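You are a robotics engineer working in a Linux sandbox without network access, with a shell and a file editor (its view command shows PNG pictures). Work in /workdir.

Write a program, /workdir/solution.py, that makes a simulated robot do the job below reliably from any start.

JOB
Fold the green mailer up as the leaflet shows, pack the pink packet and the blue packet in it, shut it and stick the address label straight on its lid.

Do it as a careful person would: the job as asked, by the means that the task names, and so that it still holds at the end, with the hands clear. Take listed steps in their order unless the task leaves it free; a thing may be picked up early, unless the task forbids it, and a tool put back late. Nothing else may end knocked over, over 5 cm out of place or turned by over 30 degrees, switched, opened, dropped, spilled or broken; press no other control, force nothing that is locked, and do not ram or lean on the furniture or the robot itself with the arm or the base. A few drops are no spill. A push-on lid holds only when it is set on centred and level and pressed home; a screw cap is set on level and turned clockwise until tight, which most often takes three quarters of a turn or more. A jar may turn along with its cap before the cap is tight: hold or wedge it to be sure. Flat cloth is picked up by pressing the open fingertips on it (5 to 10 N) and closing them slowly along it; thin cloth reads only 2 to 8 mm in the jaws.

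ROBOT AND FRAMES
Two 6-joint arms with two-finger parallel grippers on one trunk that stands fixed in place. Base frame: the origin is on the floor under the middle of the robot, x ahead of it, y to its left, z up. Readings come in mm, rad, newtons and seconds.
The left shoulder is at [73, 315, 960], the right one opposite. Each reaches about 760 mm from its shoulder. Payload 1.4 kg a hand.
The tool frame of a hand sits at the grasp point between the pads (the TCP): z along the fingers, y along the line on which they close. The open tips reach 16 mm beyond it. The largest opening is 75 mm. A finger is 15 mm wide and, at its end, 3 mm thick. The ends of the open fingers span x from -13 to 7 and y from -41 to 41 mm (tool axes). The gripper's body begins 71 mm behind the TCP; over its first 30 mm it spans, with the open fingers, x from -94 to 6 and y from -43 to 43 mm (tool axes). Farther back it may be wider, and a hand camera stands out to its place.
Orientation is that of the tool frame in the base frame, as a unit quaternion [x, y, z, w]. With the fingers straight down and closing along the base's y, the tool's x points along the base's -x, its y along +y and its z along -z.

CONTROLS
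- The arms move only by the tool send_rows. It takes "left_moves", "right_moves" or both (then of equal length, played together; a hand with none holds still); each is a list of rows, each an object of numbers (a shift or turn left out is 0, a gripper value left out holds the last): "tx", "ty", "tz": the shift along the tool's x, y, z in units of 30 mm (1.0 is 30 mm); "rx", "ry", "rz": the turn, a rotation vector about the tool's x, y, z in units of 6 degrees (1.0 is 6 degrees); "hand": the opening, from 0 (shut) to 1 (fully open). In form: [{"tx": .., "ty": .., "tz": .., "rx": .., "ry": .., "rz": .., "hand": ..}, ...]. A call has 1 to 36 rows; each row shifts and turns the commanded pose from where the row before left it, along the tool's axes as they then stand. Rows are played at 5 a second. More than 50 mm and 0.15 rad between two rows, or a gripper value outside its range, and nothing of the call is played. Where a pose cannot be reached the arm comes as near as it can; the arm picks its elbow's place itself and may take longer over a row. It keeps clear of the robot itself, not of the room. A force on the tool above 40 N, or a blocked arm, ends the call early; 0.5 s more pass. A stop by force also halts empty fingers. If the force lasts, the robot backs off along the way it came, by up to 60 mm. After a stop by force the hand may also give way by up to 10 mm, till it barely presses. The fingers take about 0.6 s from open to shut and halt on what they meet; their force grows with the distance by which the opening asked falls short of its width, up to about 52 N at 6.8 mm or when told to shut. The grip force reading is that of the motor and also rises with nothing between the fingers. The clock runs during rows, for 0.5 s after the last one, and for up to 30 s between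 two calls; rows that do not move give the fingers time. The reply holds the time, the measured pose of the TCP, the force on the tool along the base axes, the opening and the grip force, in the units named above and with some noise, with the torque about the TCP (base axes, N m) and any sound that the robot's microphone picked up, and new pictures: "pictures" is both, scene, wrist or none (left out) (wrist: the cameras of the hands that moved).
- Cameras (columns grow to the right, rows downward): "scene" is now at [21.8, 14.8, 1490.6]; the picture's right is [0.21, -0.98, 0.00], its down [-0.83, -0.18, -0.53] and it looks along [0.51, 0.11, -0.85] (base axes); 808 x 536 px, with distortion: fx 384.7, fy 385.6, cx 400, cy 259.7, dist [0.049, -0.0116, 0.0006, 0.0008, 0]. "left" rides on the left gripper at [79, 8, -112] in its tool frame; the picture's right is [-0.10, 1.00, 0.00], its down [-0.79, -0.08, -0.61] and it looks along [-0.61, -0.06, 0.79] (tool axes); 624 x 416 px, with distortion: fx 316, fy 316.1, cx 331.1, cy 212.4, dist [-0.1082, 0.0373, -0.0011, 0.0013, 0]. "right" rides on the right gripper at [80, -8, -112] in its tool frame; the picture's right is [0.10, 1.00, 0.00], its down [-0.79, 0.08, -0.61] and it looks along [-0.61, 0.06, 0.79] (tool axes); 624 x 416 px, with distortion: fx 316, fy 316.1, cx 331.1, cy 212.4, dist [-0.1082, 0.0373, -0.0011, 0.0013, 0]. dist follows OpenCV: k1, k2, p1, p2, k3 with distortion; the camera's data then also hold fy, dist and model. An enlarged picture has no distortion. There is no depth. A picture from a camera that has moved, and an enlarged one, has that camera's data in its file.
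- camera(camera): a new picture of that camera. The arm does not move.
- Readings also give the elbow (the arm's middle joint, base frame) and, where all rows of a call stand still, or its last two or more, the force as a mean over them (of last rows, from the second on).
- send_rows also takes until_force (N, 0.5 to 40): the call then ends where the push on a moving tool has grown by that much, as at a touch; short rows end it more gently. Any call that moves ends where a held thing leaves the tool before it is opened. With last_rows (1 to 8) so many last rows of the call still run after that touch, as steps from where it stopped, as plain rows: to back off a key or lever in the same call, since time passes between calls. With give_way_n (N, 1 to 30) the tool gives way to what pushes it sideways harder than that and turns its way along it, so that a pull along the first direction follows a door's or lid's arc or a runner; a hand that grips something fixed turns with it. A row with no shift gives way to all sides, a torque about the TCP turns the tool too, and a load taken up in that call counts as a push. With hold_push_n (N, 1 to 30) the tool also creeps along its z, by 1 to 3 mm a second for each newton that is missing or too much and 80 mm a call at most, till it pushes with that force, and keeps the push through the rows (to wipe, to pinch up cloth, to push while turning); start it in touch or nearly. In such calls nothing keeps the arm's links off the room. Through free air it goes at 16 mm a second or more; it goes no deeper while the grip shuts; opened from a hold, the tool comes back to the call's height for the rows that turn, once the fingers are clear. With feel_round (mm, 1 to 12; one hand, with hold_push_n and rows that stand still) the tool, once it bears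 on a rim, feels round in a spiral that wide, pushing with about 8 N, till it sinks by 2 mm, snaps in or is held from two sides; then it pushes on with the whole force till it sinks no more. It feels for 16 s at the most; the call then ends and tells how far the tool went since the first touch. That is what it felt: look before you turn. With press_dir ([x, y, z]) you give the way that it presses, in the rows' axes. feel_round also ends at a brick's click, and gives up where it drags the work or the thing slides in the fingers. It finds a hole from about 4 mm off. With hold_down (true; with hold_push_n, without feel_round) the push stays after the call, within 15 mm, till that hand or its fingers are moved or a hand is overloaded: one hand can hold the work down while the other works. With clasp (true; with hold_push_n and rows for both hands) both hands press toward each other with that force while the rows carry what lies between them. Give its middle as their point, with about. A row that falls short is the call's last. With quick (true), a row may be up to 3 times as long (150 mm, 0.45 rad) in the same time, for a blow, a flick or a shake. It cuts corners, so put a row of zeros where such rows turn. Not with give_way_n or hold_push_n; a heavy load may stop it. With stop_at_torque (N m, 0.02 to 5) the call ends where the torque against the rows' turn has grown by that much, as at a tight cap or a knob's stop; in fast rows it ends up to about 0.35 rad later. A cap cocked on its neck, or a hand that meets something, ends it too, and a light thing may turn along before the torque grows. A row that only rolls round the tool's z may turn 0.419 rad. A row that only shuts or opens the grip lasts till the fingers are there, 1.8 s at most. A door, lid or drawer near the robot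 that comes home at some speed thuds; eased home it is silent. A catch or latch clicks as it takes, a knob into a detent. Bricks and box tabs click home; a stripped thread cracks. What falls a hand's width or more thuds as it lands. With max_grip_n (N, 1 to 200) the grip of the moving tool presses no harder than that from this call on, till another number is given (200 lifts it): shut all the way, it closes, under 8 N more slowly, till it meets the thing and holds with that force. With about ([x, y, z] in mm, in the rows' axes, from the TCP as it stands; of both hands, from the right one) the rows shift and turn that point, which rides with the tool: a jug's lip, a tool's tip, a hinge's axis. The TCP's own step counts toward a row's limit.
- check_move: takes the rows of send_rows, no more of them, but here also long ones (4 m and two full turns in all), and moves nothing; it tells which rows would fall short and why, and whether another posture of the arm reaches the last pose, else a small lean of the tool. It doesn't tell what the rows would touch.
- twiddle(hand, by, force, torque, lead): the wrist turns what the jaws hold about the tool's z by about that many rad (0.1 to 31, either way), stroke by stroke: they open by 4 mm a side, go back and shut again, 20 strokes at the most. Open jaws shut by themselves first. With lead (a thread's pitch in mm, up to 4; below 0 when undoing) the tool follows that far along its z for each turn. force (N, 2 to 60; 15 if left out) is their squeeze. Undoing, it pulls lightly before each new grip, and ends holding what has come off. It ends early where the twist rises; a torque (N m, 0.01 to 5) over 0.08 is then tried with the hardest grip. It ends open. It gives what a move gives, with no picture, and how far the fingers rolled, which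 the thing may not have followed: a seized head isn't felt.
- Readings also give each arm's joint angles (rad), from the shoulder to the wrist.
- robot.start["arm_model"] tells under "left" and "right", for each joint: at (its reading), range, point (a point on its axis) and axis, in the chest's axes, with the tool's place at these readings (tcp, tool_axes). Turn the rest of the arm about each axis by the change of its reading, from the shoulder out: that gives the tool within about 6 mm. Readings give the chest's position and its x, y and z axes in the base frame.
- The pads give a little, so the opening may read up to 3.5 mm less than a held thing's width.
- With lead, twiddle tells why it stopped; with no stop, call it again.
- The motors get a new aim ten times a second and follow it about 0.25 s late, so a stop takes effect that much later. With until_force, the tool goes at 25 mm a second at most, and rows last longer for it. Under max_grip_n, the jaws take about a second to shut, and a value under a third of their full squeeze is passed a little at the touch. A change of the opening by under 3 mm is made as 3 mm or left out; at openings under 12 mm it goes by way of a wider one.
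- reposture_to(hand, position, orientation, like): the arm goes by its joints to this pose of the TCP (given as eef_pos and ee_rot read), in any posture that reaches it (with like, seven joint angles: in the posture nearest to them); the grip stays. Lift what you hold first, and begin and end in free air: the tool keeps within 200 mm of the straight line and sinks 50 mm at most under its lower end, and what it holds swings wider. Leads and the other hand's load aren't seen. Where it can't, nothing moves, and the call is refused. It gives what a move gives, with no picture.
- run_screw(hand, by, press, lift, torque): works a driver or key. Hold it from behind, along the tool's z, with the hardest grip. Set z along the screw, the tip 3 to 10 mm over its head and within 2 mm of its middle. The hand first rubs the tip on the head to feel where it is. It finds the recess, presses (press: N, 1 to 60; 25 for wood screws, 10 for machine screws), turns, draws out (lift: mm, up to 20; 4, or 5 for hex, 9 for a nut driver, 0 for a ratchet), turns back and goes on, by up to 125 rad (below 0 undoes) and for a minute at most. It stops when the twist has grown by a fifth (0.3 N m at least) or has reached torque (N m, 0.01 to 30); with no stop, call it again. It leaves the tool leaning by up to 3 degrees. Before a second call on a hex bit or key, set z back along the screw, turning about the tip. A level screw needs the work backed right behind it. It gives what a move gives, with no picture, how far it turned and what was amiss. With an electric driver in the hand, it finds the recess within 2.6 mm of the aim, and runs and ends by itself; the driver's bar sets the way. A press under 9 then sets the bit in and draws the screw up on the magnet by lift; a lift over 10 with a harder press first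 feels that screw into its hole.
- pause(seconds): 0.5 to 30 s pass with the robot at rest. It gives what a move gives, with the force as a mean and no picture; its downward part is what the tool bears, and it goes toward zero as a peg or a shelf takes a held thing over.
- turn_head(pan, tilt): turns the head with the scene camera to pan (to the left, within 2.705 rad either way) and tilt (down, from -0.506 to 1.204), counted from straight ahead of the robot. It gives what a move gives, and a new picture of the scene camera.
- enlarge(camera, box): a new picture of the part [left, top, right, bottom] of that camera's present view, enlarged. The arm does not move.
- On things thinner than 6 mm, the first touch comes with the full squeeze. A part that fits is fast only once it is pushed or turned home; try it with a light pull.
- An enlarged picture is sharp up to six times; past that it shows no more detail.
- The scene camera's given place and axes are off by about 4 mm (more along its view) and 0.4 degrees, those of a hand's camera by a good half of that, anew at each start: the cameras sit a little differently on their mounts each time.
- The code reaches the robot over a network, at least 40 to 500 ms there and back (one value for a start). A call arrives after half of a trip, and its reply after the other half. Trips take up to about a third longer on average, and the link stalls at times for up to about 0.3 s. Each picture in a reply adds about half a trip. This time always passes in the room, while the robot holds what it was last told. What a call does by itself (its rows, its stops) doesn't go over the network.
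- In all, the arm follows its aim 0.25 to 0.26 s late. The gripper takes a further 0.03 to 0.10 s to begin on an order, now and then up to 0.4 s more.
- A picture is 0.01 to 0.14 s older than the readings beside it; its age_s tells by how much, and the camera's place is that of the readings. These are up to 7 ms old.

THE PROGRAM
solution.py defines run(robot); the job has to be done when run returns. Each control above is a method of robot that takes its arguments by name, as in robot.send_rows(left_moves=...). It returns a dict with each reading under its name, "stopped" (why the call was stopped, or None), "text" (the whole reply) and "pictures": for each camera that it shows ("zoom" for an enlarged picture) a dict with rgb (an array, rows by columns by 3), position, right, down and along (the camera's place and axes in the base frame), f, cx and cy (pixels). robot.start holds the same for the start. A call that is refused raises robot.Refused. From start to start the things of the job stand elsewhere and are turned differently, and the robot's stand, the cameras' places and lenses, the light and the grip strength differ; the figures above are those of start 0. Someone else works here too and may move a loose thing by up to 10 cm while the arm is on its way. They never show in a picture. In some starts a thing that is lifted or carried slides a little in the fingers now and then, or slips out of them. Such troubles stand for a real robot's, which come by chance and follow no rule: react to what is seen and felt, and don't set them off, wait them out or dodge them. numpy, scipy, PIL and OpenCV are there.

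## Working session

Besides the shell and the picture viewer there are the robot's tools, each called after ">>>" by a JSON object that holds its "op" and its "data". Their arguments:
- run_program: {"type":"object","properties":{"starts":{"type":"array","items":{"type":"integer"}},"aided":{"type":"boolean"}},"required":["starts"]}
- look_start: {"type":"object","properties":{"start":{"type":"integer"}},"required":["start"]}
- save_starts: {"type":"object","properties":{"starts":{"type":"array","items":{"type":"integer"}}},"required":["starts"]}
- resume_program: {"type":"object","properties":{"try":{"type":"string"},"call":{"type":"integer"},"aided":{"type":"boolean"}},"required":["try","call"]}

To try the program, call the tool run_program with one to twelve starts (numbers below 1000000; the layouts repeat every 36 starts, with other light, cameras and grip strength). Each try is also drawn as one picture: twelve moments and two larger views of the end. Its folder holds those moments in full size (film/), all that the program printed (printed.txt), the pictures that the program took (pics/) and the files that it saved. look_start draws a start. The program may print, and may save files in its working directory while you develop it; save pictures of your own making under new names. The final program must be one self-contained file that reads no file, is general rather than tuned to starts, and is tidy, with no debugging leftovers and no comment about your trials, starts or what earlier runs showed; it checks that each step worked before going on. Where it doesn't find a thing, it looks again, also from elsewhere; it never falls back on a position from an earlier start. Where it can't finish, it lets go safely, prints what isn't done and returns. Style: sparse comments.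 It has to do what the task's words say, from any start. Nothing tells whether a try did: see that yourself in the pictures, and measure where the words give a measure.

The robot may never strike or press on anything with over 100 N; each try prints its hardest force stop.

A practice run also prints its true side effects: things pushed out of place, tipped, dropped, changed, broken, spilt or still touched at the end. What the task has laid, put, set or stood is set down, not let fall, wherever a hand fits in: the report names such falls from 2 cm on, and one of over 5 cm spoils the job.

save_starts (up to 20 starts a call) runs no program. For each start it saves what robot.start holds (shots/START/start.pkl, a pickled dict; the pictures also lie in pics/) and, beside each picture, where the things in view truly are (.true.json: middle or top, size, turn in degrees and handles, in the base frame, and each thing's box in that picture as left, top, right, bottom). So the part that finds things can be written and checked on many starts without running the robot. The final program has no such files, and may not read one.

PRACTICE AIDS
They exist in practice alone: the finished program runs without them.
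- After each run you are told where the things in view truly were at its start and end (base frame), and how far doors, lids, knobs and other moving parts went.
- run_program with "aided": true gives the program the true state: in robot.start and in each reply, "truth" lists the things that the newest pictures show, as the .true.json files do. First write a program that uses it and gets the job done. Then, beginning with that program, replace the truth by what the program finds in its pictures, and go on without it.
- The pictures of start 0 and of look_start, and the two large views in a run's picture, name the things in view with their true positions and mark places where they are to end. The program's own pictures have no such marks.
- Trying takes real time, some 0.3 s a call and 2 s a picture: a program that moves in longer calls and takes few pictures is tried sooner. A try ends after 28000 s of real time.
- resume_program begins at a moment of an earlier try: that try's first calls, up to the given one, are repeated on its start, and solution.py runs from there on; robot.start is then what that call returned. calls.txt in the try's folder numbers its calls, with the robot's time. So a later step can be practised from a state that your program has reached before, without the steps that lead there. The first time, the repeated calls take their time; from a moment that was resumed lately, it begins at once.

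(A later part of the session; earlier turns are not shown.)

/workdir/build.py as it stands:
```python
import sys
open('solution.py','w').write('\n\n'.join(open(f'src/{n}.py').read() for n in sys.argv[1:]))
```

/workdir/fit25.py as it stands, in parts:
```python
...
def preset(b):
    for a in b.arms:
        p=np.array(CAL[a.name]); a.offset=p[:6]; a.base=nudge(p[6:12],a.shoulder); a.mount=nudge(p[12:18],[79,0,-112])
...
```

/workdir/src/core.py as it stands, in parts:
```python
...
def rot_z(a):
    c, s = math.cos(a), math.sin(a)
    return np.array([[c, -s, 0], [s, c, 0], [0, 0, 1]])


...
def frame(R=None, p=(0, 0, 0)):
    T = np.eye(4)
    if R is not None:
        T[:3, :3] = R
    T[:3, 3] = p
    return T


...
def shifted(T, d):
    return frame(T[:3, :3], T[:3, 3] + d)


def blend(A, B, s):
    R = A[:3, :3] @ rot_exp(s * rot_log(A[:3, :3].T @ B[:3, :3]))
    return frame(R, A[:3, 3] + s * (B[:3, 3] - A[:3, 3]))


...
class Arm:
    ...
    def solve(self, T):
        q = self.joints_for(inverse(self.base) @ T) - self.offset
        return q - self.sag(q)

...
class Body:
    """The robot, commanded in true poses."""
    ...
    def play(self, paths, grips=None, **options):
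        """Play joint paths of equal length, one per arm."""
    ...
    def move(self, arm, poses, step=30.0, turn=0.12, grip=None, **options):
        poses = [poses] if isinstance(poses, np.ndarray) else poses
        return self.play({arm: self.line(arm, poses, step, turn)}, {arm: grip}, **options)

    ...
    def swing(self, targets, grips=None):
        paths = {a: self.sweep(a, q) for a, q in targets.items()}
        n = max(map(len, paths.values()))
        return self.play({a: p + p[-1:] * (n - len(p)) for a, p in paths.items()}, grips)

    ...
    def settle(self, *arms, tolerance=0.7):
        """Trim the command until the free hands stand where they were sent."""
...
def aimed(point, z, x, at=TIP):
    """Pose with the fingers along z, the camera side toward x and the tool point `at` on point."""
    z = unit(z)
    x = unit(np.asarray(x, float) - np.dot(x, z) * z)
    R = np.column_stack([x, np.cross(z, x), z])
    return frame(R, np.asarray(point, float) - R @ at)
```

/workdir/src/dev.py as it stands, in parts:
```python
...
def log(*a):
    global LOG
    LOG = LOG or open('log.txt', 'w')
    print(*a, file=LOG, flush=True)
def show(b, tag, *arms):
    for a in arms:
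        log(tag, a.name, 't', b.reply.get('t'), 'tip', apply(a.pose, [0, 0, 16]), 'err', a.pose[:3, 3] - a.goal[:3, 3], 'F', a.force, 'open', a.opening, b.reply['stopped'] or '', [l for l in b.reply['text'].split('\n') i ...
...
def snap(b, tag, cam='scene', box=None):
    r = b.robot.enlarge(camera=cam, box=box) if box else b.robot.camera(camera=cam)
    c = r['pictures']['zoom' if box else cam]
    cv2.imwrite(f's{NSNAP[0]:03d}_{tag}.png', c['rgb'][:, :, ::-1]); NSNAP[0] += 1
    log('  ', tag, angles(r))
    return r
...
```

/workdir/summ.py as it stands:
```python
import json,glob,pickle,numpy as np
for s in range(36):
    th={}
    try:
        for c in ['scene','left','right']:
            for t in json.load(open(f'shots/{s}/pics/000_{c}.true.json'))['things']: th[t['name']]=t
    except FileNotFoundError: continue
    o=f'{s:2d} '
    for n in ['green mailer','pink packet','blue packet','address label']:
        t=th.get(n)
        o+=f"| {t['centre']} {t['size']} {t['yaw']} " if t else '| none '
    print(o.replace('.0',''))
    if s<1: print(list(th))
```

```bash
cd /workdir && cat src/dev.py src/cal25.py src/e3.py && cat calib0.py && cat mont.py && cat last.sh
```

```text
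import pickle, base64, sys
np.set_printoptions(precision=1, suppress=True, linewidth=170)
LOG = None
def log(*a):
    global LOG
    LOG = LOG or open('log.txt', 'w')
    print(*a, file=LOG, flush=True)
def show(b, tag, *arms):
    for a in arms:
        log(tag, a.name, 't', b.reply.get('t'), 'tip', apply(a.pose, [0, 0, 16]), 'err', a.pose[:3, 3] - a.goal[:3, 3], 'F', a.force, 'open', a.opening, b.reply['stopped'] or '', [l for l in b.reply['text'].split('\n') if 'sound' in l or 'heard' in l or 'click' in l] or '')
SHORT = lambda n: ''.join(w[0] for w in n.split()[2:-1]) + n.split()[-1][:3]
def angles(r):
    o = []
    for t in r.get('truth', []):
        if 'now' in t: o.append(f"{SHORT(t['name'])}={t['now']:.0f}")
        if t['name'] == 'green mailer': o.insert(0, f"{t['centre']} {t['yaw']} tilt {t['tilt']}")
    return ' '.join(o)
NSNAP = [0]
def snap(b, tag, cam='scene', box=None):
    r = b.robot.enlarge(camera=cam, box=box) if box else b.robot.camera(camera=cam)
    c = r['pictures']['zoom' if box else cam]
    cv2.imwrite(f's{NSNAP[0]:03d}_{tag}.png', c['rgb'][:, :, ::-1]); NSNAP[0] += 1
    log('  ', tag, angles(r))
    return r
_take = Body.take
def take(self, reply):
    odd = [l for l in reply['text'].split('\n') if not l.startswith(('t:', 'left_', 'right_', 'chest', 'head pan', 'taken')) and 'joints allow' not in l and 'times;' not in l]
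    if odd: log('!!', reply.get('t'), ' | '.join(odd)[:400])
    return _take(self, reply)
Body.take = take
CAL={'left': [-0.0030519117538515255, 0.014566806192380774, -0.014395081122608953, -0.022264363153214076, -0.02933013940898483, -0.04249159485486987, -9.096757509497378, 2.0735108330327656, -1.7815188397179256, 0.0002206331142043561, -0.02010833000585454, 0.0030519217756951535, 0.2843578676149401, 0.4639066899944779, -3.305407114654704, 0.0010975998970572402, -0.0018436439030415663, -0.00014001750438530589], 'right': [0.006648172660228581, 0.009301360592267363, 0.006024101854230538, 0.06667583466278017, 0.03619329803889994, 0.059854713366353694, 15.35101330516578, -2.5566063359937505, -4.1487242719653, -0.0004237798329101193, -0.023703883759124956, 0.006648072223902304, 0.7186472847456206, -0.18232342214369843, -2.5764494758312604, -0.0019208113423070914, -0.0060560884004466475, 0.00044552063915297624]}
def preset(b):
    for a in b.arms:
        p=np.array(CAL[a.name]); a.offset=p[:6]; a.base=nudge(p[6:12],a.shoulder); a.mount=nudge(p[12:18],[79,0,-112])
PARK=np.array([-.3,-.1,1.8,1.4,1.57,0])
sin=lambda d:math.sin(math.radians(d)); cos=lambda d:math.cos(math.radians(d))
def run(robot):
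    b=Body(robot); preset(b); L,R=b.arms
    B=frame(rot_z(-math.pi/2),[390,-8.6,740])
    Z=[300,200,500,333]
    H=B@aimed([-70,30,3],[sin(35),0,-cos(35)],[0,-1,0])
    E=lambda v,w,t=12:B@aimed([60,v,w],[0,sin(t),-cos(t)],[1,0,0],[1,-21,14.5])
    A=lambda a,r=55:E(-59-r*cos(a),1.5+r*sin(a))
    b.swing({L:L.solve(shifted(H,[0,0,80])),R:R.solve(E(-135,60))},{L:0,R:40/75})
    b.move(L,shifted(H,[0,0,5])); b.settle(L); b.move(L,shifted(H,[0,0,-20]),step=5); show(b,'hold',L)
    b.move(R,E(-135,8)); b.settle(R); b.move(R,E(-135,-2),step=3)
    b.move(R,A(-2),step=3); snap(b,'in',box=Z)
    b.move(R,A(15),step=1.5); snap(b,'up',box=Z)
    last=15
    for top,back in((45,10),(90,20),(120,30),(150,40),(170,40),(170,40)):
        b.move(R,[A(a) for a in np.arange(last,top+1,5)],step=10); show(b,f'top{top}',R,L); snap(b,f'top{top}',box=Z)
        b.move(R,[A(a) for a in np.arange(top,back-1,-10)],step=20); snap(b,f'back{top}',box=Z); last=back
    robot.pause(seconds=20); snap(b,'wait',box=Z)
    b.move(R,[A(a) for a in np.arange(last,171,5)],step=10); robot.pause(seconds=20); snap(b,'dwell',box=Z)
    b.move(R,[A(a) for a in np.arange(170,39,-10)],step=20); snap(b,'back',box=Z)
    robot.pause(seconds=30); snap(b,'wait',box=Z)
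import cv2,json,pickle,glob,numpy as np,sys
from rect import load,project
from scipy.spatial.transform import Rotation as Rot
from scipy.optimize import least_squares
np.set_printoptions(precision=2,suppress=True,linewidth=160)
half=[(10.5,-122.2),(85.4,-122.2),(85.4,-120.5),(115.3,-118.2),(139.5,-104.4),(139.5,-65.5),(136,-62.7),None,(140,-60.1),(152,-60.1),(152,-56.1),(219.1,-53),(219.1,-44),None,(219.1,-18),(219.1,18),None,(219.1,44),(219.1,53),(152,56.1),(152,60.1),(140,60.1),None,(136,62.9),(139.5,65.7),(139.5,104.2),(115.3,117.9),(92,119.6),None,(93.7,130.8),(104,138.4),(117,152.8),(130.7,173.5),(130.7,211.6),(77.3,229.6),(77.3,236.4),(72,236.4),(72,271.5),(70.2,279.8),(65.8,286.9),(59,291.8),(50.5,293.4),(0,293.4)]
segs=[(a,b) for a,b in zip(half,half[1:]) if a and b]
for v0 in(18.7,-43.3):
    q=[(79.3,v0),(79.3,v0+24.6),(84.1,v0+24.6),(84.1,v0)]
    segs+=[(q[i],q[(i+1)%4]) for i in range(4)]
segs+=[((-b[0],b[1]),(-a[0],a[1])) for a,b in segs]
PT=[];NR=[];ID=[]
for i,(a,b) in enumerate(segs):
    a=np.array(a);b=np.array(b);L=np.linalg.norm(b-a);t=(b-a)/L;n=max(1,int(L/3))
    for k in range(n): PT.append(a+(b-a)*(k+.5)/n); NR.append([t[1],-t[0]]); ID.append(i)
PT=np.c_[np.array(PT),np.zeros(len(PT))];NR=np.c_[np.array(NR),np.zeros(len(NR))];ID=np.array(ID)
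def green(rgb):
    f=cv2.GaussianBlur(rgb.astype(np.float32),(0,0),.6)
    return f[...,1]-np.maximum(f[...,0],f[...,2]),f
def moved(c,x,piv):
    R=Rot.from_rotvec(x[3:]).as_matrix(); d=dict(c)
    d['position']=piv+R@(c['position']-piv)+x[:3]
    for k in('right','down','along'): d[k]=R@c[k]
    return d
def ortho(c):
    A=np.array([c['right'],c['down'],c['along']]); U,_,V=np.linalg.svd(A); A=U@V
    c['right'],c['down'],c['along']=A; return c
def fingermask(c):
    m=np.zeros(c['rgb'].shape[:2],np.uint8)
    if m.shape[0]==416: cv2.fillPoly(m,[np.array([(315,155),(345,155),(375,215),(425,280),(440,325),(530,335),(530,416),(170,416),(175,305),(230,300),(245,255),(290,205)])],1)
    return m
def fit(c,W,piv,ranges=(45,30,20,12,8,5,3,3)):
    g,f=green(c['rgb']); m=fingermask(c); h,w=g.shape
    P=PT@W[:3,:3].T+W[:3,3]; N=NR@W[:3,:3].T
    x=np.zeros(6)
    for rg in ranges:
        d=moved(c,x,piv); z=(P-d['position'])@d['along']
        p=project(d,P); T=np.cross([0,0,1],N); t=project(d,P+T)-p; t/=np.linalg.norm(t,axis=1)[:,None]; n=np.c_[t[:,1],-t[:,0]]
        n*=np.sign(np.sum(n*(project(d,P+N)-p),1))[:,None]
        rr=np.linalg.norm(P-d['position'],axis=1)/np.maximum(z,1e-3)
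        ok=(z>20)&(rr<1.8)&(p[:,0]>3)&(p[:,0]<w-4)&(p[:,1]>3)&(p[:,1]<h-4)
        s=np.arange(-rg-2,rg+2.01,.5); q=(p[:,None]+n[:,None]*s[None,:,None]).astype(np.float32)
        G=cv2.remap(g,q[...,0],q[...,1],cv2.INTER_LINEAR,borderMode=cv2.BORDER_REPLICATE); M=cv2.remap(m,q[...,0],q[...,1],cv2.INTER_NEAREST)
        lev=np.median(g[g>8]); Gc=np.clip(G,0,lev)/lev
        D=Gc[:,:-4]-Gc[:,4:]; D[M[:,2:-2]>0]=0; sc=s[2:-2]
        k=np.argmax(D*(1-.3*np.abs(sc)/rg),1); i=np.arange(len(k)); ok&=D[i,k]>.4
        ww=np.where(np.abs(sc[None]-sc[k][:,None])<=1.5,np.maximum(D,0),0); off=(ww*sc).sum(1)/np.maximum(ww.sum(1),1e-6)
        tgt=(p+n*off[:,None])[ok]; nn=n[ok]; Pk=P[ok]
        fn=lambda x:np.r_[np.sum((project(moved(c,x,piv),Pk)-tgt)*nn,1),x[:3]/30,x[3:]/.2]
        s_=least_squares(fn,x,loss='cauchy',f_scale=max(.7,rg/5),x_scale=[1,1,1,.005,.005,.005]); x=s_.x
    res=fn(x)[:-6]
    return x,res,np.where(ok)[0],s_.jac
def frame(x,y,yaw,z=743):
    W=np.eye(4);W[:3,:3]=Rot.from_euler('z',yaw,degrees=True).as_matrix();W[:3,3]=[x,y,z];return W
def pose(r,h):
    T=np.eye(4); T[:3,:3]=Rot.from_quat(r[h+'_ee_rot']).as_matrix(); T[:3,3]=r[h+'_eef_pos']; return T
if __name__=='__main__':
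    d='runs/005_start25'; log=pickle.load(open(d+'/log.pkl','rb')); W=frame(390,-8.6,-90)
    c=ortho(load(d+'/pics/004_zoom')); x,res,ok,J=fit(c,W,W[:3,3],(15,8,5,3,3)); print('scene',x[:3],np.degrees(x[3:]),np.median(abs(res)))
    print([ (int(i),round(float(np.median(res[ID[ok]==i])),1)) for i in np.unique(ID[ok]) if abs(np.median(res[ID[ok]==i]))>.5])
    out=[]
    for f in sorted(glob.glob(d+'/pics/*.png')):
        n,h=f.split('/')[-1][:-4].split('_'); n=int(n)
        if h not in('left','right') or n==0: continue
        c=ortho(load(f[:-4])); k=[i for i,l in enumerate(log) if i and h in l['pictures'] and np.allclose(l['pictures'][h]['position'],c['position'])][0]; r=log[k-1]; T=pose(r,h)
        x,res,ok,J=fit(c,W,T[:3,3]); 
        print(n,h,x[:3],np.degrees(x[3:]),'tool',np.degrees(T[:3,:3].T@x[3:]),len(res),np.round(np.median(abs(res)),2),np.array(r[h+'_joint angles']))
        out.append((h,r,x,J))
        im=c['rgb'][:,:,::-1].copy(); dd=moved(c,x,T[:3,3])
        for p in project(dd,(PT@W[:3,:3].T+W[:3,3])[ok]): cv2.circle(im,tuple(np.round(p).astype(int).tolist()),1,(0,0,255))
        cv2.imwrite(f'tmp/f{n:03d}.png',im)
    pickle.dump(out,open('tmp/cal.pkl','wb'))
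import sys,cv2,numpy as np,os
def mont(files,out,cols=3,w=620,gain=1.0,crop=None):
    ims=[]
    for f in files:
        im=cv2.imread(f)
        if crop: im=im[crop[1]:crop[3],crop[0]:crop[2]]
        h=int(w*im.shape[0]/im.shape[1]) if not ims else ims[0].shape[0]
        im=cv2.resize(im,(w,h),interpolation=cv2.INTER_AREA if w<im.shape[1] else cv2.INTER_CUBIC)
        if gain!=1: im=(255*(im/255.)**(1/gain)).astype(np.uint8)
        cv2.putText(im,os.path.basename(f)[:-4],(4,14),0,.5,(0,255,255),1); ims.append(im)
    while len(ims)%cols: ims.append(ims[0]*0)
    cv2.imwrite(out,np.vstack([np.hstack(ims[i:i+cols]) for i in range(0,len(ims),cols)]))
if __name__=='__main__':
    import argparse
    p=argparse.ArgumentParser(); p.add_argument('files',nargs='+'); p.add_argument('-o',default='tmp/a.png'); p.add_argument('-c',type=int,default=3); p.add_argument('-w',type=int,default=520); p.add_argument('-g',type=float,default=1.4); p.add_argument('--crop',type=int,nargs=4)
    a=p.parse_args(); mont(a.files,a.o,a.c,a.w,a.g,a.crop)
ls -dt runs/*/ | head -${1:-1} | tail -1
```

View /workdir/start0/pics/000_scene.png

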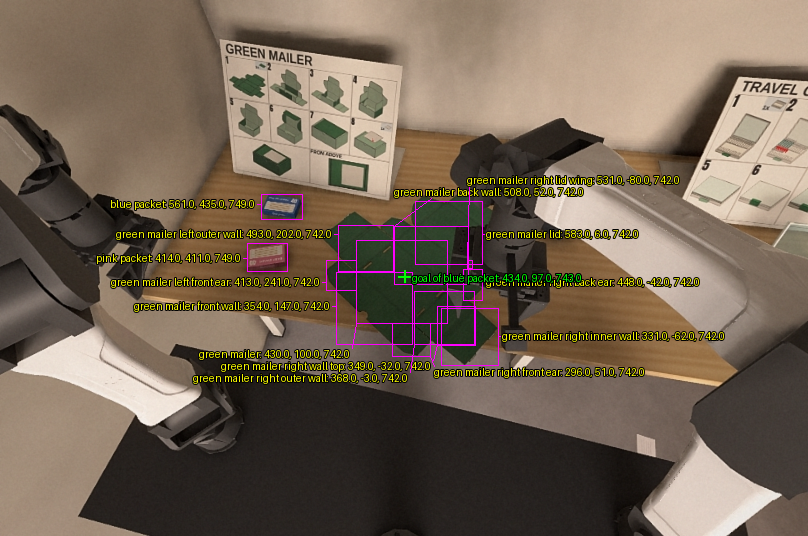

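```bash
cd /workdir && python3 summ.py; ls tmp | head -50; ls pics; ls runs; cat shots/25/pics/*scene*.true.json | head -c 5000
```

```text
 0 | [430, 100, 742] [176, 118, 3] -122 | [414, 411, 749] [82, 50, 18] 113 | [561, 435, 749] [82, 50, 18] -86 | [653, -192, 815] [100, 92, 0] -121 
['green mailer', 'pink packet', 'green mailer inside', 'blue packet', 'address label', 'green mailer right inner wall', 'green mailer right wall top', 'green mailer right front ear', 'green mailer right outer wall', 'green mailer right back ear', 'green mailer front wall', 'green mailer back wall', 'green mailer right lid wing', 'green mailer left front ear', 'green mailer lid', 'green mailer left outer wall']
 1 | [377, -92, 741] [176, 118, 3] -89 | [364, 213, 749] [82, 50, 18] -16 | [454, 333, 749] [82, 50, 18] 12 | [414, -404, 815] [100, 92, 0] -73 
 2 | [411, -113, 741] [176, 118, 3] -120 | [587, 105, 749] [82, 50, 18] 84 | [511, 258, 749] [82, 50, 18] 47 | [604, -450, 815] [100, 92, 0] -104 
 3 | [419, -120, 742] [176, 118, 3] -89 | [240, 92, 749] [82, 50, 18] 17 | [358, 181, 749] [82, 50, 18] -41 | [419, -448, 815] [100, 92, 0] -70 
 4 | [508, -123, 742] [176, 118, 3] 8 | [577, 227, 749] [82, 50, 18] -63 | [428, 245, 749] [82, 50, 18] -33 | [441, -462, 815] [100, 92, 0] -72 
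 5 | [364, -8, 742] [176, 118, 3] -2 | [286, 386, 749] [82, 50, 18] 111 | [451, 397, 749] [82, 50, 18] -107 | [395, -253, 815] [100, 92, 0] -109 
 6 | [439, 66, 742] [176, 118, 3] -87 | [293, 384, 749] [82, 50, 18] 34 | [441, 268, 752] [82, 50, 18] -117 | [540, -277, 815] [100, 92, 0] -57 
 7 | [484, -113, 742] [176, 118, 3] -120 | [351, 186, 749] [82, 50, 18] 98 | [498, 286, 749] [82, 50, 18] -90 | [427, -411, 815] [100, 92, 0] -98 
 8 | [350, -8, 741] [176, 118, 3] -91 | [356, 340, 749] [82, 50, 18] 138 | [517, 209, 749] [82, 50, 18] -39 | [591, -331, 815] [100, 92, 0] -93 
 9 | [321, -78, 741] [176, 118, 3] -73 | [318, 300, 749] [82, 50, 18] -88 | [428, 393, 749] [82, 50, 18] -37 | [453, -270, 815] [100, 92, 0] -115 
10 | [396, -167, 742] [176, 118, 3] 30 | [372, 278, 749] [82, 50, 18] -53 | [493, 213, 749] [82, 50, 18] -2 | [415, -412, 815] [100, 92, 0] -71 
11 | [291, -127, 741] [176, 118, 3] -124 | [425, 162, 749] [82, 50, 18] -113 | [298, 149, 749] [82, 50, 18] 90 | [215, -498, 815] [100, 92, 0] -83 
12 | [393, -107, 741] [176, 118, 3] -57 | [340, 386, 749] [82, 50, 18] 166 | [467, 262, 749] [82, 50, 18] -14 | [540, -362, 815] [100, 92, 0] -64 
13 | [262, 51, 741] [176, 118, 3] -90 | [260, 275, 752] [82, 50, 18] 151 | [402, 276, 749] [82, 50, 18] -61 | [490, -376, 815] [100, 92, 0] -70 
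14 | [402, -167, 741] [176, 118, 3] -131 | [444, 182, 749] [82, 50, 18] -141 | [542, 79, 749] [82, 50, 18] -20 | [424, -445, 815] [100, 92, 0] -135 
15 | [414, -119, 742] [176, 118, 3] 53 | [300, 194, 749] [82, 50, 18] 147 | [453, 172, 749] [82, 50, 18] -168 | [555, -394, 815] [100, 92, 0] -60 
16 | [422, 19, 741] [176, 118, 3] -101 | [418, 415, 749] [82, 50, 18] -9 | [523, 308, 749] [82, 50, 18] -142 | [390, -309, 815] [100, 92, 0] -78 
17 | [441, 16, 742] [176, 118, 3] 132 | [265, 335, 749] [82, 50, 18] -41 | [391, 377, 749] [82, 50, 18] 142 | [431, -332, 815] [100, 92, 0] -67 
18 | [437, 10, 742] [176, 118, 3] 1 | [276, 454, 749] [82, 50, 18] 28 | [403, 393, 749] [82, 50, 18] 63 | [455, -195, 815] [100, 92, 0] -95 
19 | [478, -121, 742] [176, 118, 3] 3 | [407, 319, 749] [82, 50, 18] -148 | [544, 274, 749] [82, 50, 18] -17 | [436, -360, 815] [100, 92, 0] -90 
20 | [292, 103, 742] [176, 118, 3] -93 | [502, 311, 749] [82, 50, 18] -19 | [245, 272, 752] [82, 50, 18] -2 | [327, -263, 815] [100, 92, 0] -113 
21 | [555, -184, 742] [176, 118, 3] 38 | [433, 166, 749] [82, 50, 18] -124 | [454, 323, 749] [82, 50, 18] 146 | [636, -414, 815] [100, 92, 0] -119 
22 | [258, -178, 741] [176, 118, 3] -97 | [263, 212, 749] [82, 50, 18] -2 | [482, 59, 749] [82, 50, 18] 129 | [331, -516, 815] [100, 92, 0] -100 
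23 | [412, -130, 741] [176, 118, 3] -128 | [411, 222, 749] [82, 50, 18] 30 | [531, 218, 749] [82, 50, 18] 109 | [544, -412, 815] [100, 92, 0] -113 
24 | [436, -132, 741] [176, 118, 3] -105 | [416, 154, 749] [82, 50, 18] 43 | [543, 253, 749] [82, 50, 18] 24 | [624, -416, 815] [100, 92, 0] -122 
25 | [390, -9, 742] [176, 118, 3] -90 | [367, 291, 749] [82, 50, 18] -114 | [596, 221, 749] [82, 50, 18] 99 | [543, -362, 815] [100, 92, 0] -86 
26 | [477, -65, 741] [176, 118, 3] -118 | [556, 313, 749] [82, 50, 18] 113 | [649, 197, 749] [82, 50, 18] -134 | [544, -396, 815] [100, 92, 0] -82 
27 | [535, -111, 742] [176, 118, 3] 85 | [475, 291, 749] [82, 50, 18] 174 | [516, 187, 749] [82, 50, 18] -34 | [389, -369, 815] [100, 92, 0] -124 
28 | [376, 46, 741] [176, 118, 3] -101 | [546, 224, 749] [82, 50, 18] 124 | [393, 351, 749] [82, 50, 18] -81 | [507, -321, 815] [100, 92, 0] -119 
29 | [466, -84, 741] [176, 118, 3] -117 | [374, 210, 749] [82, 50, 18] -122 | [562, 274, 749] [82, 50, 18] -114 | [440, -447, 815] [100, 92, 0] -71 
30 | [384, -34, 742] [176, 118, 3] 133 | [333, 243, 749] [82, 50, 18] 161 | [494, 350, 749] [82, 50, 18] -51 | [523, -282, 815] [100, 92, 0] -130 
31 | [408, 77, 741] [176, 118, 3] -127 | [470, 357, 749] [82, 50, 18] 62 | [572, 190, 752] [82, 50, 18] -88 | [466, -357, 815] [100, 92, 0] -72 
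32 | [431, -192, 742] [176, 118, 3] 30 | [280, 202, 749] [82, 50, 18] -103 | [328, 321, 749] [82, 50, 18] 37 | [401, -422, 815] [100, 92, 0] -69 
33 | [397, 99, 742] [176, 118, 3] -124 | [346, 318, 749] [82, 50, 18] 11 | [521, 385, 749] [82, 50, 18] -151 | [403, -238, 815] [100, 92, 0] -99 
34 | [450, 72, 742] [176, 118, 3] -129 | [327, 400, 749] [82, 50, 18] 59 | [487, 391, 749] [82, 50, 18] 136 | [394, -340, 815] [100, 92, 0] -71 
35 | [446, -103, 742] [176, 118, 3] -125 | [461, 283, 749] [82, 50, 18] -135 | [608, 197, 749] [82, 50, 18] -55 | [456, -352, 815] [100, 92, 0] -121 
a.png
b.png
cal.pkl
cal2.pkl
calq.txt
f008.png
f013.png
f018.png
f023.png
f028.png
f033.png
f039.png
f044.png
f050.png
f055.png
f062.png
f067.png
f072.png
f077.png
f082.png
f087.png
f093.png
f098.png
f104.png
f109.png
m0.png
m1.png
m2.png
002_start1
004_start0
005_start25
006_start25
006_start61
007_start25
008_start25
009_start25
010_start25
011_start25
012_start25
013_start25
014_start25
{"time_s": 0.0, "things": [{"name": "green mailer", "centre": [390.0, -9.0, 742.0], "size": [176.0, 118.0, 3.0], "yaw": -90.0, "tilt": 0, "foot_top_z": [740.0, 743.0], "box": [354, 268, 437, 320]}, {"name": "pink packet", "centre": [367.0, 291.0, 749.0], "size": [82.0, 50.0, 18.0], "yaw": -114.0, "tilt": 0, "foot_top_z": [740.0, 758.0], "box": [231, 294, 279, 326]}, {"name": "green mailer inside", "top": [394.0, -9.0, 743.0], "size": [132.0, 91.0], "yaw": -90.0}, {"name": "blue packet", "centre": [596.0, 221.0, 749.0], "size": [82.0, 50.0, 18.0], "yaw": 99.0, "tilt": 0, "foot_top_z": [740.0, 758.0], "box": [304, 223, 312, 230]}, {"name": "address label", "centre": [543.0, -362.0, 815.0], "size": [100.0, 92.0, 0.0], "yaw": -86.0, "tilt": 0, "foot_top_z": [814.0, 816.0], "box": [519, 195, 575, 230]}, {"name": "green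 mailer right front ear", "centre": [301.0, -120.0, 742.0], "handles": [[305.0, -141.0, 742.0]], "moves": "turns", "axis": [-1.0, 0.0, 0.0], "pivot": [299.0, -94.0, 742.0], "now": -0.0, "shut_open": [90.0, 0.0], "box": [435, 315, 464, 343]}, {"name": "green mailer right outer wall", "centre": [390.0, -129.0, 742.0], "moves": "turns", "axis": [-1.0, 0.0, 0.0], "pivot": [390.0, -97.0, 742.0], "now": 0.0, "shut_open": [90.0, 0.0], "box": [431, 265, 467, 316]}, {"name": "green mailer right wall top", "centre": [390.0, -163.0, 742.0], "moves": "turns", "axis": [-1.0, 0.0, 0.0], "pivot": [390.0, -160.0, 742.0], "now": -0.0, "shut_open": [90.0, 0.0], "box": [459, 267, 468, 313]}, {"name": "green mailer right inner wall", "centre": [390.0, -198.0, 742.0], "handles": [[390.0, -221.0, 742.0]], "moves": "turns", "axis": [-1.0, 0.0, 0.0], "pivot": [390.0, -167.0, 742.0], "now": -0.0, "shut_open": [90.0, 0.0], "box": [462, 267, 497, 313]}, {"name": "green mailer front wall", "centre": [300.0, -9.0, 742.0], "moves": "turns", "axis": [0.0, 1.0, 0.0], "pivot": [331.0, -9.0, 742.0], "now": -0.0, "shut_open": [90.0, 0.0], "box": [355, 315, 439, 349]}, {"name": "green mailer left front ear", "centre": [301.0, 102.0, 742.0], "handles": [[305.0, 123.0, 742.0]], "moves": "turns", "axis": [1.0, 0.0, 0.0], "pivot": [299.0, 76.0, 742.0], "now": 0.0, "shut_open": [90.0, 0.0], "box": [329, 321, 356, 348]}, {"name": "green mailer right back ear", "centre": [479.0, -120.0, 742.0], "handles": [[475.0, -140.0, 742.0]], "moves": "turns", "axis": [-1.0, 0.0, 0.0], "pivot": [481.0, -93.0, 742.0], "now": -0.0, "shut_open": [90.0, 0.0], "box": [427, 246, 453, 267]}, {"name": "green mailer left wall top", "centre": [390.0, 146.0, 742.0], "moves": "turns", "axis": [1.0, 0.0, 0.0], "pivot": [390.0, 143.0, 742.0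], "now": -0.0, "shut_open": [90.0, 0.0], "box": [321, 273, 327, 320]}, {"name": "green mailer left outer wall", "centre": [390.0, 111.0, 742.0], "moves": "turns", "axis": [1.0, 0.0, 0.0], "pivot": [390.0, 80.0, 742.0], "now": 0.0, "shut_open": [90.0, 0.0], "box": [324, 271, 355, 322]}, {"name": "green mailer left inner wall", "centre": [390.0, 181.0, 742.0], "handles": [[390.0, 204.0, 742.0]], "moves": "turns", "axis": [1.0, 0.0, 0.0], "pivot": [390.0, 150.0, 742.0], "now": -0.0, "shut_open": [90.0, 0.0], "box": [292, 273, 324, 320]}, {"name": "green mailer back wall", "centre": [481.0, -8.0, 742.0], "moves": "turns", "axis": [0.0, -1.0, 0.0], "pivot": [449.0, -9.0, 742.0], "now": -0.1, "shut_open": [90.0, 0.0], "box": [356, 244, 431, 271]}]}
```

```bash
cd /workdir && ls runs/002_start1 runs/002_start1/pics runs/004_start0/pics pics runs/014_start25 runs/013_start25; cat rect.py; cat fit25.py; cat gen_cal.py
```

```text
pics:

runs/002_start1:
pics

runs/002_start1/pics:
000_left.json
000_left.png
000_right.json
000_right.png
000_scene.json
000_scene.png

runs/004_start0/pics:
000_left.json
000_left.png
000_right.json
000_right.png
000_scene.json
000_scene.png
002_scene.json
002_scene.png
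003_zoom.json
003_zoom.png
004_zoom.json
004_zoom.png
005_zoom.json
005_zoom.png
006_zoom.json
006_zoom.png
007_zoom.json
007_zoom.png
008_zoom.json
008_zoom.png
009_zoom.json
009_zoom.png
010_zoom.json
010_zoom.png

runs/013_start25:
calls.txt
film
film.png
log.txt
pics
printed.txt
s000_a.png
s001_l.png
solution.py

runs/014_start25:
calls.txt
film
film.png
log.txt
pics
printed.txt
s000_in.png
s001_up.png
s002_top45.png
s003_back45.png
s004_top90.png
s005_back90.png
s006_top120.png
s007_back120.png
s008_top150.png
s009_back150.png
s010_top170.png
s011_back170.png
s012_top170.png
s013_back170.png
s014_wait.png
s015_dwell.png
s016_back.png
s017_wait.png
solution.py
import cv2,json,numpy as np
def load(p):
    c=json.load(open(p+'.json')); c={k:(np.array(v) if isinstance(v,list) else v) for k,v in c.items()}
    c['rgb']=cv2.imread(p+'.png')[:,:,::-1].copy(); return c
def project(c,P):
    d=np.asarray(P,float)-c['position']; z=d@c['along']; x=d@c['right']/z; y=d@c['down']/z
    if 'dist' in c and c['dist'] is not None:
        k1,k2,p1,p2,k3=c['dist']; r=x*x+y*y; s=1+k1*r+k2*r*r+k3*r**3
        x,y=x*s+2*p1*x*y+p2*(r+2*x*x), y*s+p1*(r+2*y*y)+2*p2*x*y
    return np.stack([c['f']*x+c['cx'],c.get('fy',c['f'])*y+c['cy']],-1)
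def rectify(c,o,yaw,u0,u1,v0,v1,s):
    a=np.radians(yaw); U=np.array([np.cos(a),np.sin(a),0]); V=np.array([-np.sin(a),np.cos(a),0])
    u,v=np.meshgrid(np.arange(u0,u1,1/s),np.arange(v1,v0,-1/s))
    p=project(c,np.array(o)+u[...,None]*U+v[...,None]*V).astype(np.float32)
    return cv2.remap(c['rgb'],p[...,0],p[...,1],cv2.INTER_CUBIC)
if __name__=='__main__':
    c=load('runs/004_start0/pics/009_zoom')
    s=3
    im=rectify(c,[430,100,743],-121.7,-240,240,-140,300,s)[:,:,::-1]
    im=np.clip(im*2.0,0,255).astype(np.uint8).copy()
    for u in range(-240,240,20): cv2.putText(im,str(u),((u+240)*s,12),0,.4,(255,255,255)); cv2.line(im,((u+240)*s,0),((u+240)*s,25),(255,255,255))
    for v in range(-140,300,20): cv2.putText(im,str(v),(2,(300-v)*s),0,.4,(255,255,255)); cv2.line(im,(0,(300-v)*s),(35,(300-v)*s),(255,255,255))
    cv2.imwrite('tmp/a.png',im)
exec(open('src/core.py').read())
import pickle
np.set_printoptions(precision=2,suppress=True,linewidth=160)
data=pickle.load(open('tmp/cal2.pkl','rb')); out={}
for h in('left','right'):
    a=Arm(h); D=[d for d in data[25] if d[0]==h]
    def res(p):
        a.offset=p[:6]; a.base=nudge(p[6:12],a.shoulder); a.mount=nudge(p[12:18],[79,0,-112]); o=[]
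        for _,r,x,J,qc,qp,_,_ in D:
            q=np.array(r[h+'_joint angles'])[[0,1,3,4,5,6]]; T0=frame(Rotation.from_quat(r[h+'_ee_rot']).as_matrix(),r[h+'_eef_pos'])
            M=nudge(x,T0[:3,3])@T0; T=a.true_pose(q,np.sign(qc-qp)[0])@a.mount
            o+=[(T[:3,3]-M[:3,3])/.6,rot_log(T[:3,:3]@M[:3,:3].T)/.002]
        return np.concatenate(o+[p/np.r_[.02,.02,.02,.07,.07,.07,6,6,6,.02,.02,.02,2,2,2,.005,.005,.005]])
    s=least_squares(res,np.zeros(18),x_scale='jac'); p=s.x; e=res(p)[:-18].reshape(-1,6)
    print(h,e.std(0)*[.6,.6,.6,.115,.115,.115],np.degrees(p[:6]),p[6:9],np.degrees(p[9:12]),p[12:15],np.degrees(p[15:]))
    out[h]=p.tolist()
    q=np.array([.4,.5,1.7,.3,1.1,-.7]); print(a.solve(a.true_pose(q))-q)
open('src/cal25.py','w').write(f'''CAL={out}
def preset(b):
    for a in b.arms:
        p=np.array(CAL[a.name]); a.offset=p[:6]; a.base=nudge(p[6:12],a.shoulder); a.mount=nudge(p[12:18],[79,0,-112])
''')
import numpy as np,pickle
from kin import *
from calib0 import PT,frame,project,fingermask
DOWN=np.diag([-1.,1,-1])
def P(p,yaw=0,pitch=0,roll=0):
    T=np.eye(4); T[:3,:3]=Rot.from_euler('ZYX',[yaw,-pitch,roll],degrees=True).as_matrix()@DOWN; T[:3,3]=p; return T
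rng=np.random.default_rng(0); W=frame(390,-9,-90); Q=PT@W[:3,:3].T+W[:3,3]
m=fingermask({'rgb':np.zeros((416,624,3))})
out=[]
while len(out)<50:
    T=P([rng.uniform(230,560),rng.uniform(-120,260),rng.uniform(830,950)],rng.uniform(-150,70),rng.uniform(-25,45),rng.uniform(-45,45))
    q,e=ik('left',T)
    if e>.1 or (q<LO+.15).any() or (q>HI-.15).any() or abs(q[4]-1.57)>1.1: continue
    R=T[:3,:3]; c=dict(position=T[:3,3]+R@[79,8,-112],right=R@[-.1,1,0],down=R@[-.79,-.08,-.61],along=R@[-.61,-.06,.79],f=316,cx=331,cy=212)
    p=project(c,Q); ok=((Q-c['position'])@c['along']>0)&(p>5).all(1)&(p<[618,410]).all(1); ok[ok]=m[p[ok,1].astype(int),p[ok,0].astype(int)]==0
    if ok.mean()<.5 or c['position'][2]<840: continue
    out.append(q)
out=np.array(out); order=[0]
while len(order)<len(out):
    d=np.linalg.norm((out-out[order[-1]])*[2,2,2,1,1,1],axis=1); d[order]=99; order.append(d.argmin())
print(np.round(out[order],3).tolist()); print(out.min(0),out.max(0))
open('tmp/calq.txt','w').write(str(np.round(out[order],3).tolist()))
```

```bash
cd /workdir && python3 mont.py runs/004_start0/pics/00[4-7]_zoom.png -c 2 -w 808 -g 1.2
```

```text
(no output)
```

View /workdir/tmp/a.png

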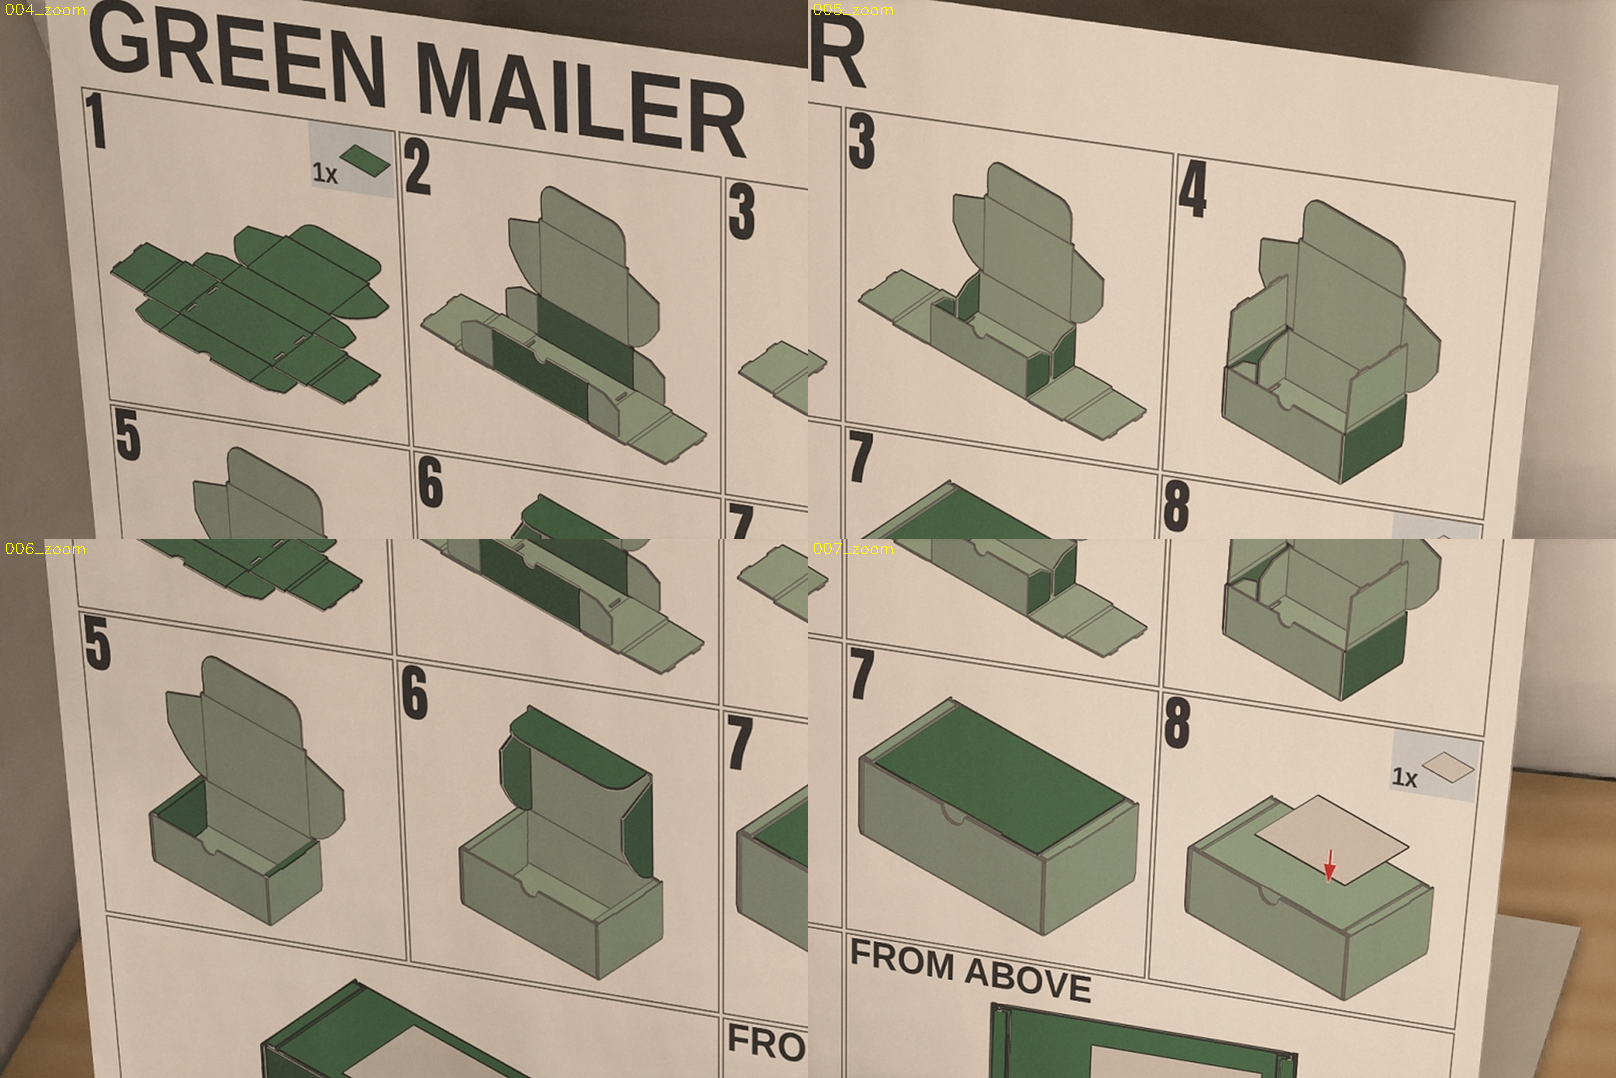

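```bash
cd /workdir && cat >> src/dev.py <<'EOF'
sin=lambda d:math.sin(math.radians(d)); cos=lambda d:math.cos(math.radians(d))
def true_blank(b):
    r=b.robot.camera(camera='scene')
    for t in r['truth']:
        if t['name']=='green mailer':
            log('blank',t['centre'],t['yaw'])
            return frame(rot_z(math.radians(t['yaw'])),[t['centre'][0],t['centre'][1],740])
EOF
cat > src/e5.py <<'EOF'
def run(robot):
    b=Body(robot); preset(b); L,R=b.arms
    B=frame(rot_z(-math.pi/2),[390,-8.6,740])
    Z=[300,170,500,303]
    HL=aimed([-70,30,3],[sin(35),0,-cos(35)],[0,-1,0])
    HR=aimed([70,30,3],[-sin(35),0,-cos(35)],[0,-1,0])
    b.swing({L:L.solve(shifted(B@HL,[0,0,60])),R:R.solve(shifted(B@HR,[0,0,60]))},{L:0,R:0})
    def both(TL,TR,n): b.play({a:[a.solve(blend(a.goal,T,(i+1)/n)) for i in range(n)] for a,T in((L,TL),(R,TR))})
    both(shifted(B@HL,[0,0,-12]),shifted(B@HR,[0,0,-12]),8)
    B2=shifted(B,[65,0,0])
    both(shifted(B2@HL,[0,0,-12]),shifted(B2@HR,[0,0,-12]),8)
    both(shifted(B2@HL,[0,0,80]),shifted(B2@HR,[0,0,80]),8)
    B=true_blank(b)
    H=B@HL
    E=lambda v,w,t=12:B@aimed([60,v,w],[0,sin(t),-cos(t)],[1,0,0],[1,-21,14.5])
    A=lambda a,r=55:E(-59-r*cos(a),1.5+r*sin(a))
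    b.swing({L:L.solve(shifted(H,[0,0,80])),R:R.solve(E(-135,60))},{L:0,R:40/75})
    b.move(L,shifted(H,[0,0,5])); b.settle(L); b.move(L,shifted(H,[0,0,-20]),step=5); show(b,'hold',L)
    b.move(R,E(-135,8)); b.settle(R); b.move(R,E(-135,-2),step=3)
    b.move(R,A(-2),step=3); snap(b,'in',box=Z)
    b.move(R,A(15),step=1.5); snap(b,'up',box=Z)
    last=15
    for top,back in((45,10),(90,20),(120,30),(150,40),(170,40),(170,40)):
        b.move(R,[A(a) for a in np.arange(last,top+1,5)],step=10); show(b,f'top{top}',R,L); snap(b,f'top{top}',box=Z)
        b.move(R,[A(a) for a in np.arange(top,back-1,-10)],step=20); snap(b,f'back{top}',box=Z); last=back
    robot.pause(seconds=20); snap(b,'wait',box=Z)
    b.move(R,[A(a) for a in np.arange(last,171,5)],step=10); robot.pause(seconds=20); snap(b,'dwell',box=Z)
    b.move(R,[A(a) for a in np.arange(170,39,-10)],step=20); snap(b,'back',box=Z)
    robot.pause(seconds=30); snap(b,'wait',box=Z)
EOF
python3 build.py core dev cal25 e5
```

```text
(no output)
```

>>> {"op": "run_program", "data": {"starts": [25], "aided": true}}

```text
start 25: the program ran to its end; ended at 160 s after 53 calls; force stops 0; side effects: order box is still touched; picture: runs/015_start25/film.png
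truly, at the start (base frame, mm): green mailer middle [390.0, -9.0, 742.0], turned -90.0 degrees; pink packet middle [367.0, 291.0, 749.0], turned -114.0 degrees; green mailer inside top [394.0, -9.0, 743.0], turned -90.0 degrees; blue packet middle [596.0, 221.0, 749.0], turned 99.0 degrees; address label middle [543.0, -362.0, 815.0], turned -86.0 degrees; green mailer right front ear middle [301.0, -120.0, 742.0], turned to -0.0 degrees (shut 90.0, open 0.0); green mailer right outer wall middle [390.0, -129.0, 742.0], turned to 0.0 degrees (shut 90.0, open 0.0); green mailer right wall top middle [390.0, -163.0, 742.0], turned to -0.0 degrees (shut 90.0, open 0.0); green mailer right inner wall middle [390.0, -198.0, 742.0], turned to -0.0 degrees (shut 90.0, open 0.0); green mailer front wall middle [300.0, -9.0, 742.0], turned to -0.0 degrees (shut 90.0, open 0.0); green mailer left front ear middle [301.0, 102.0, 742.0], turned to 0.0 degrees (shut 90.0, open 0.0); green mailer right back ear middle [479.0, -120.0, 742.0], turned to -0.0 degrees (shut 90.0, open 0.0); green mailer left wall top middle [390.0, 146.0, 742.0], turned to -0.0 degrees (shut 90.0, open 0.0); green mailer left outer wall middle [390.0, 111.0, 742.0], turned to 0.0 degrees (shut 90.0, open 0.0); green mailer left inner wall middle [390.0, 181.0, 742.0], turned to -0.0 degrees (shut 90.0, open 0.0); green mailer back wall middle [481.0, -8.0, 742.0], turned to -0.1 degrees (shut 90.0, open 0.0)
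truly, at the end (base frame, mm): green mailer middle [436.0, -15.0, 741.0], turned -88.0 degrees; pink packet middle [367.0, 291.0, 749.0], turned -114.0 degrees; green mailer inside top [440.0, -15.0, 743.0], turned -88.0 degrees; blue packet middle [596.0, 221.0, 749.0], turned 99.0 degrees; address label middle [543.0, -362.0, 815.0], turned -86.0 degrees; green mailer left outer wall middle [432.0, 105.0, 742.0], turned to 0.0 degrees (shut 90.0, open 0.0); green mailer left back ear middle [521.0, 99.0, 742.0], turned to 0.0 degrees (shut 90.0, open 0.0); green mailer front wall middle [345.0, -18.0, 742.0], turned to 0.1 degrees (shut 90.0, open 0.0); green mailer left wall top middle [431.0, 140.0, 742.0], turned to -0.0 degrees (shut 90.0, open 0.0); green mailer right front ear middle [350.0, -129.0, 742.0], turned to 0.0 degrees (shut 90.0, open 0.0); green mailer back wall middle [526.0, -12.0, 741.0], turned to 0.0 degrees (shut 90.0, open 0.0); green mailer left inner wall middle [429.0, 174.0, 742.0], turned to 0.0 degrees (shut 90.0, open 0.0); green mailer left front ear middle [343.0, 93.0, 742.0], turned to 0.0 degrees (shut 90.0, open 0.0); green mailer left lid wing middle [612.0, 91.0, 742.0], turned to 0.0 degrees (shut 90.0, open 0.0); green mailer right outer wall middle [439.0, -135.0, 742.0], turned to -0.0 degrees (shut 90.0, open 0.0); green mailer lid middle [615.0, -9.0, 741.0], turned to -0.0 degrees (shut 90.0, open 0.0)
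truly, parts that move: green mailer right front ear turns from 90 (shut) to 0 (open) degrees: -0 at the start, -0 to -0 on the way, 0 at the end; green mailer right outer wall turns from 90 (shut) to 0 (open) degrees: 0 at the start, 0 to 0 on the way, -0 at the end; green mailer right wall top turns from 90 (shut) to 0 (open) degrees: -0 at the start, -0 to -0 on the way, -0 at the end; green mailer right inner wall turns from 90 (shut) to 0 (open) degrees: -0 at the start, -0 to -0 on the way, -0 at the end; green mailer front wall turns from 90 (shut) to 0 (open) degrees: -0 at the start, -0 to 0.2 on the way, 0.1 at the end; green mailer left front ear turns from 90 (shut) to 0 (open) degrees: 0 at the start, 0 to 0 on the way, 0 at the end; green mailer right back ear turns from 90 (shut) to 0 (open) degrees: -0 at the start, -0 to -0 on the way, 0 at the end; green mailer left wall top turns from 90 (shut) to 0 (open) degrees: -0 at the start, -0 to -0 on the way, -0 at the end
```

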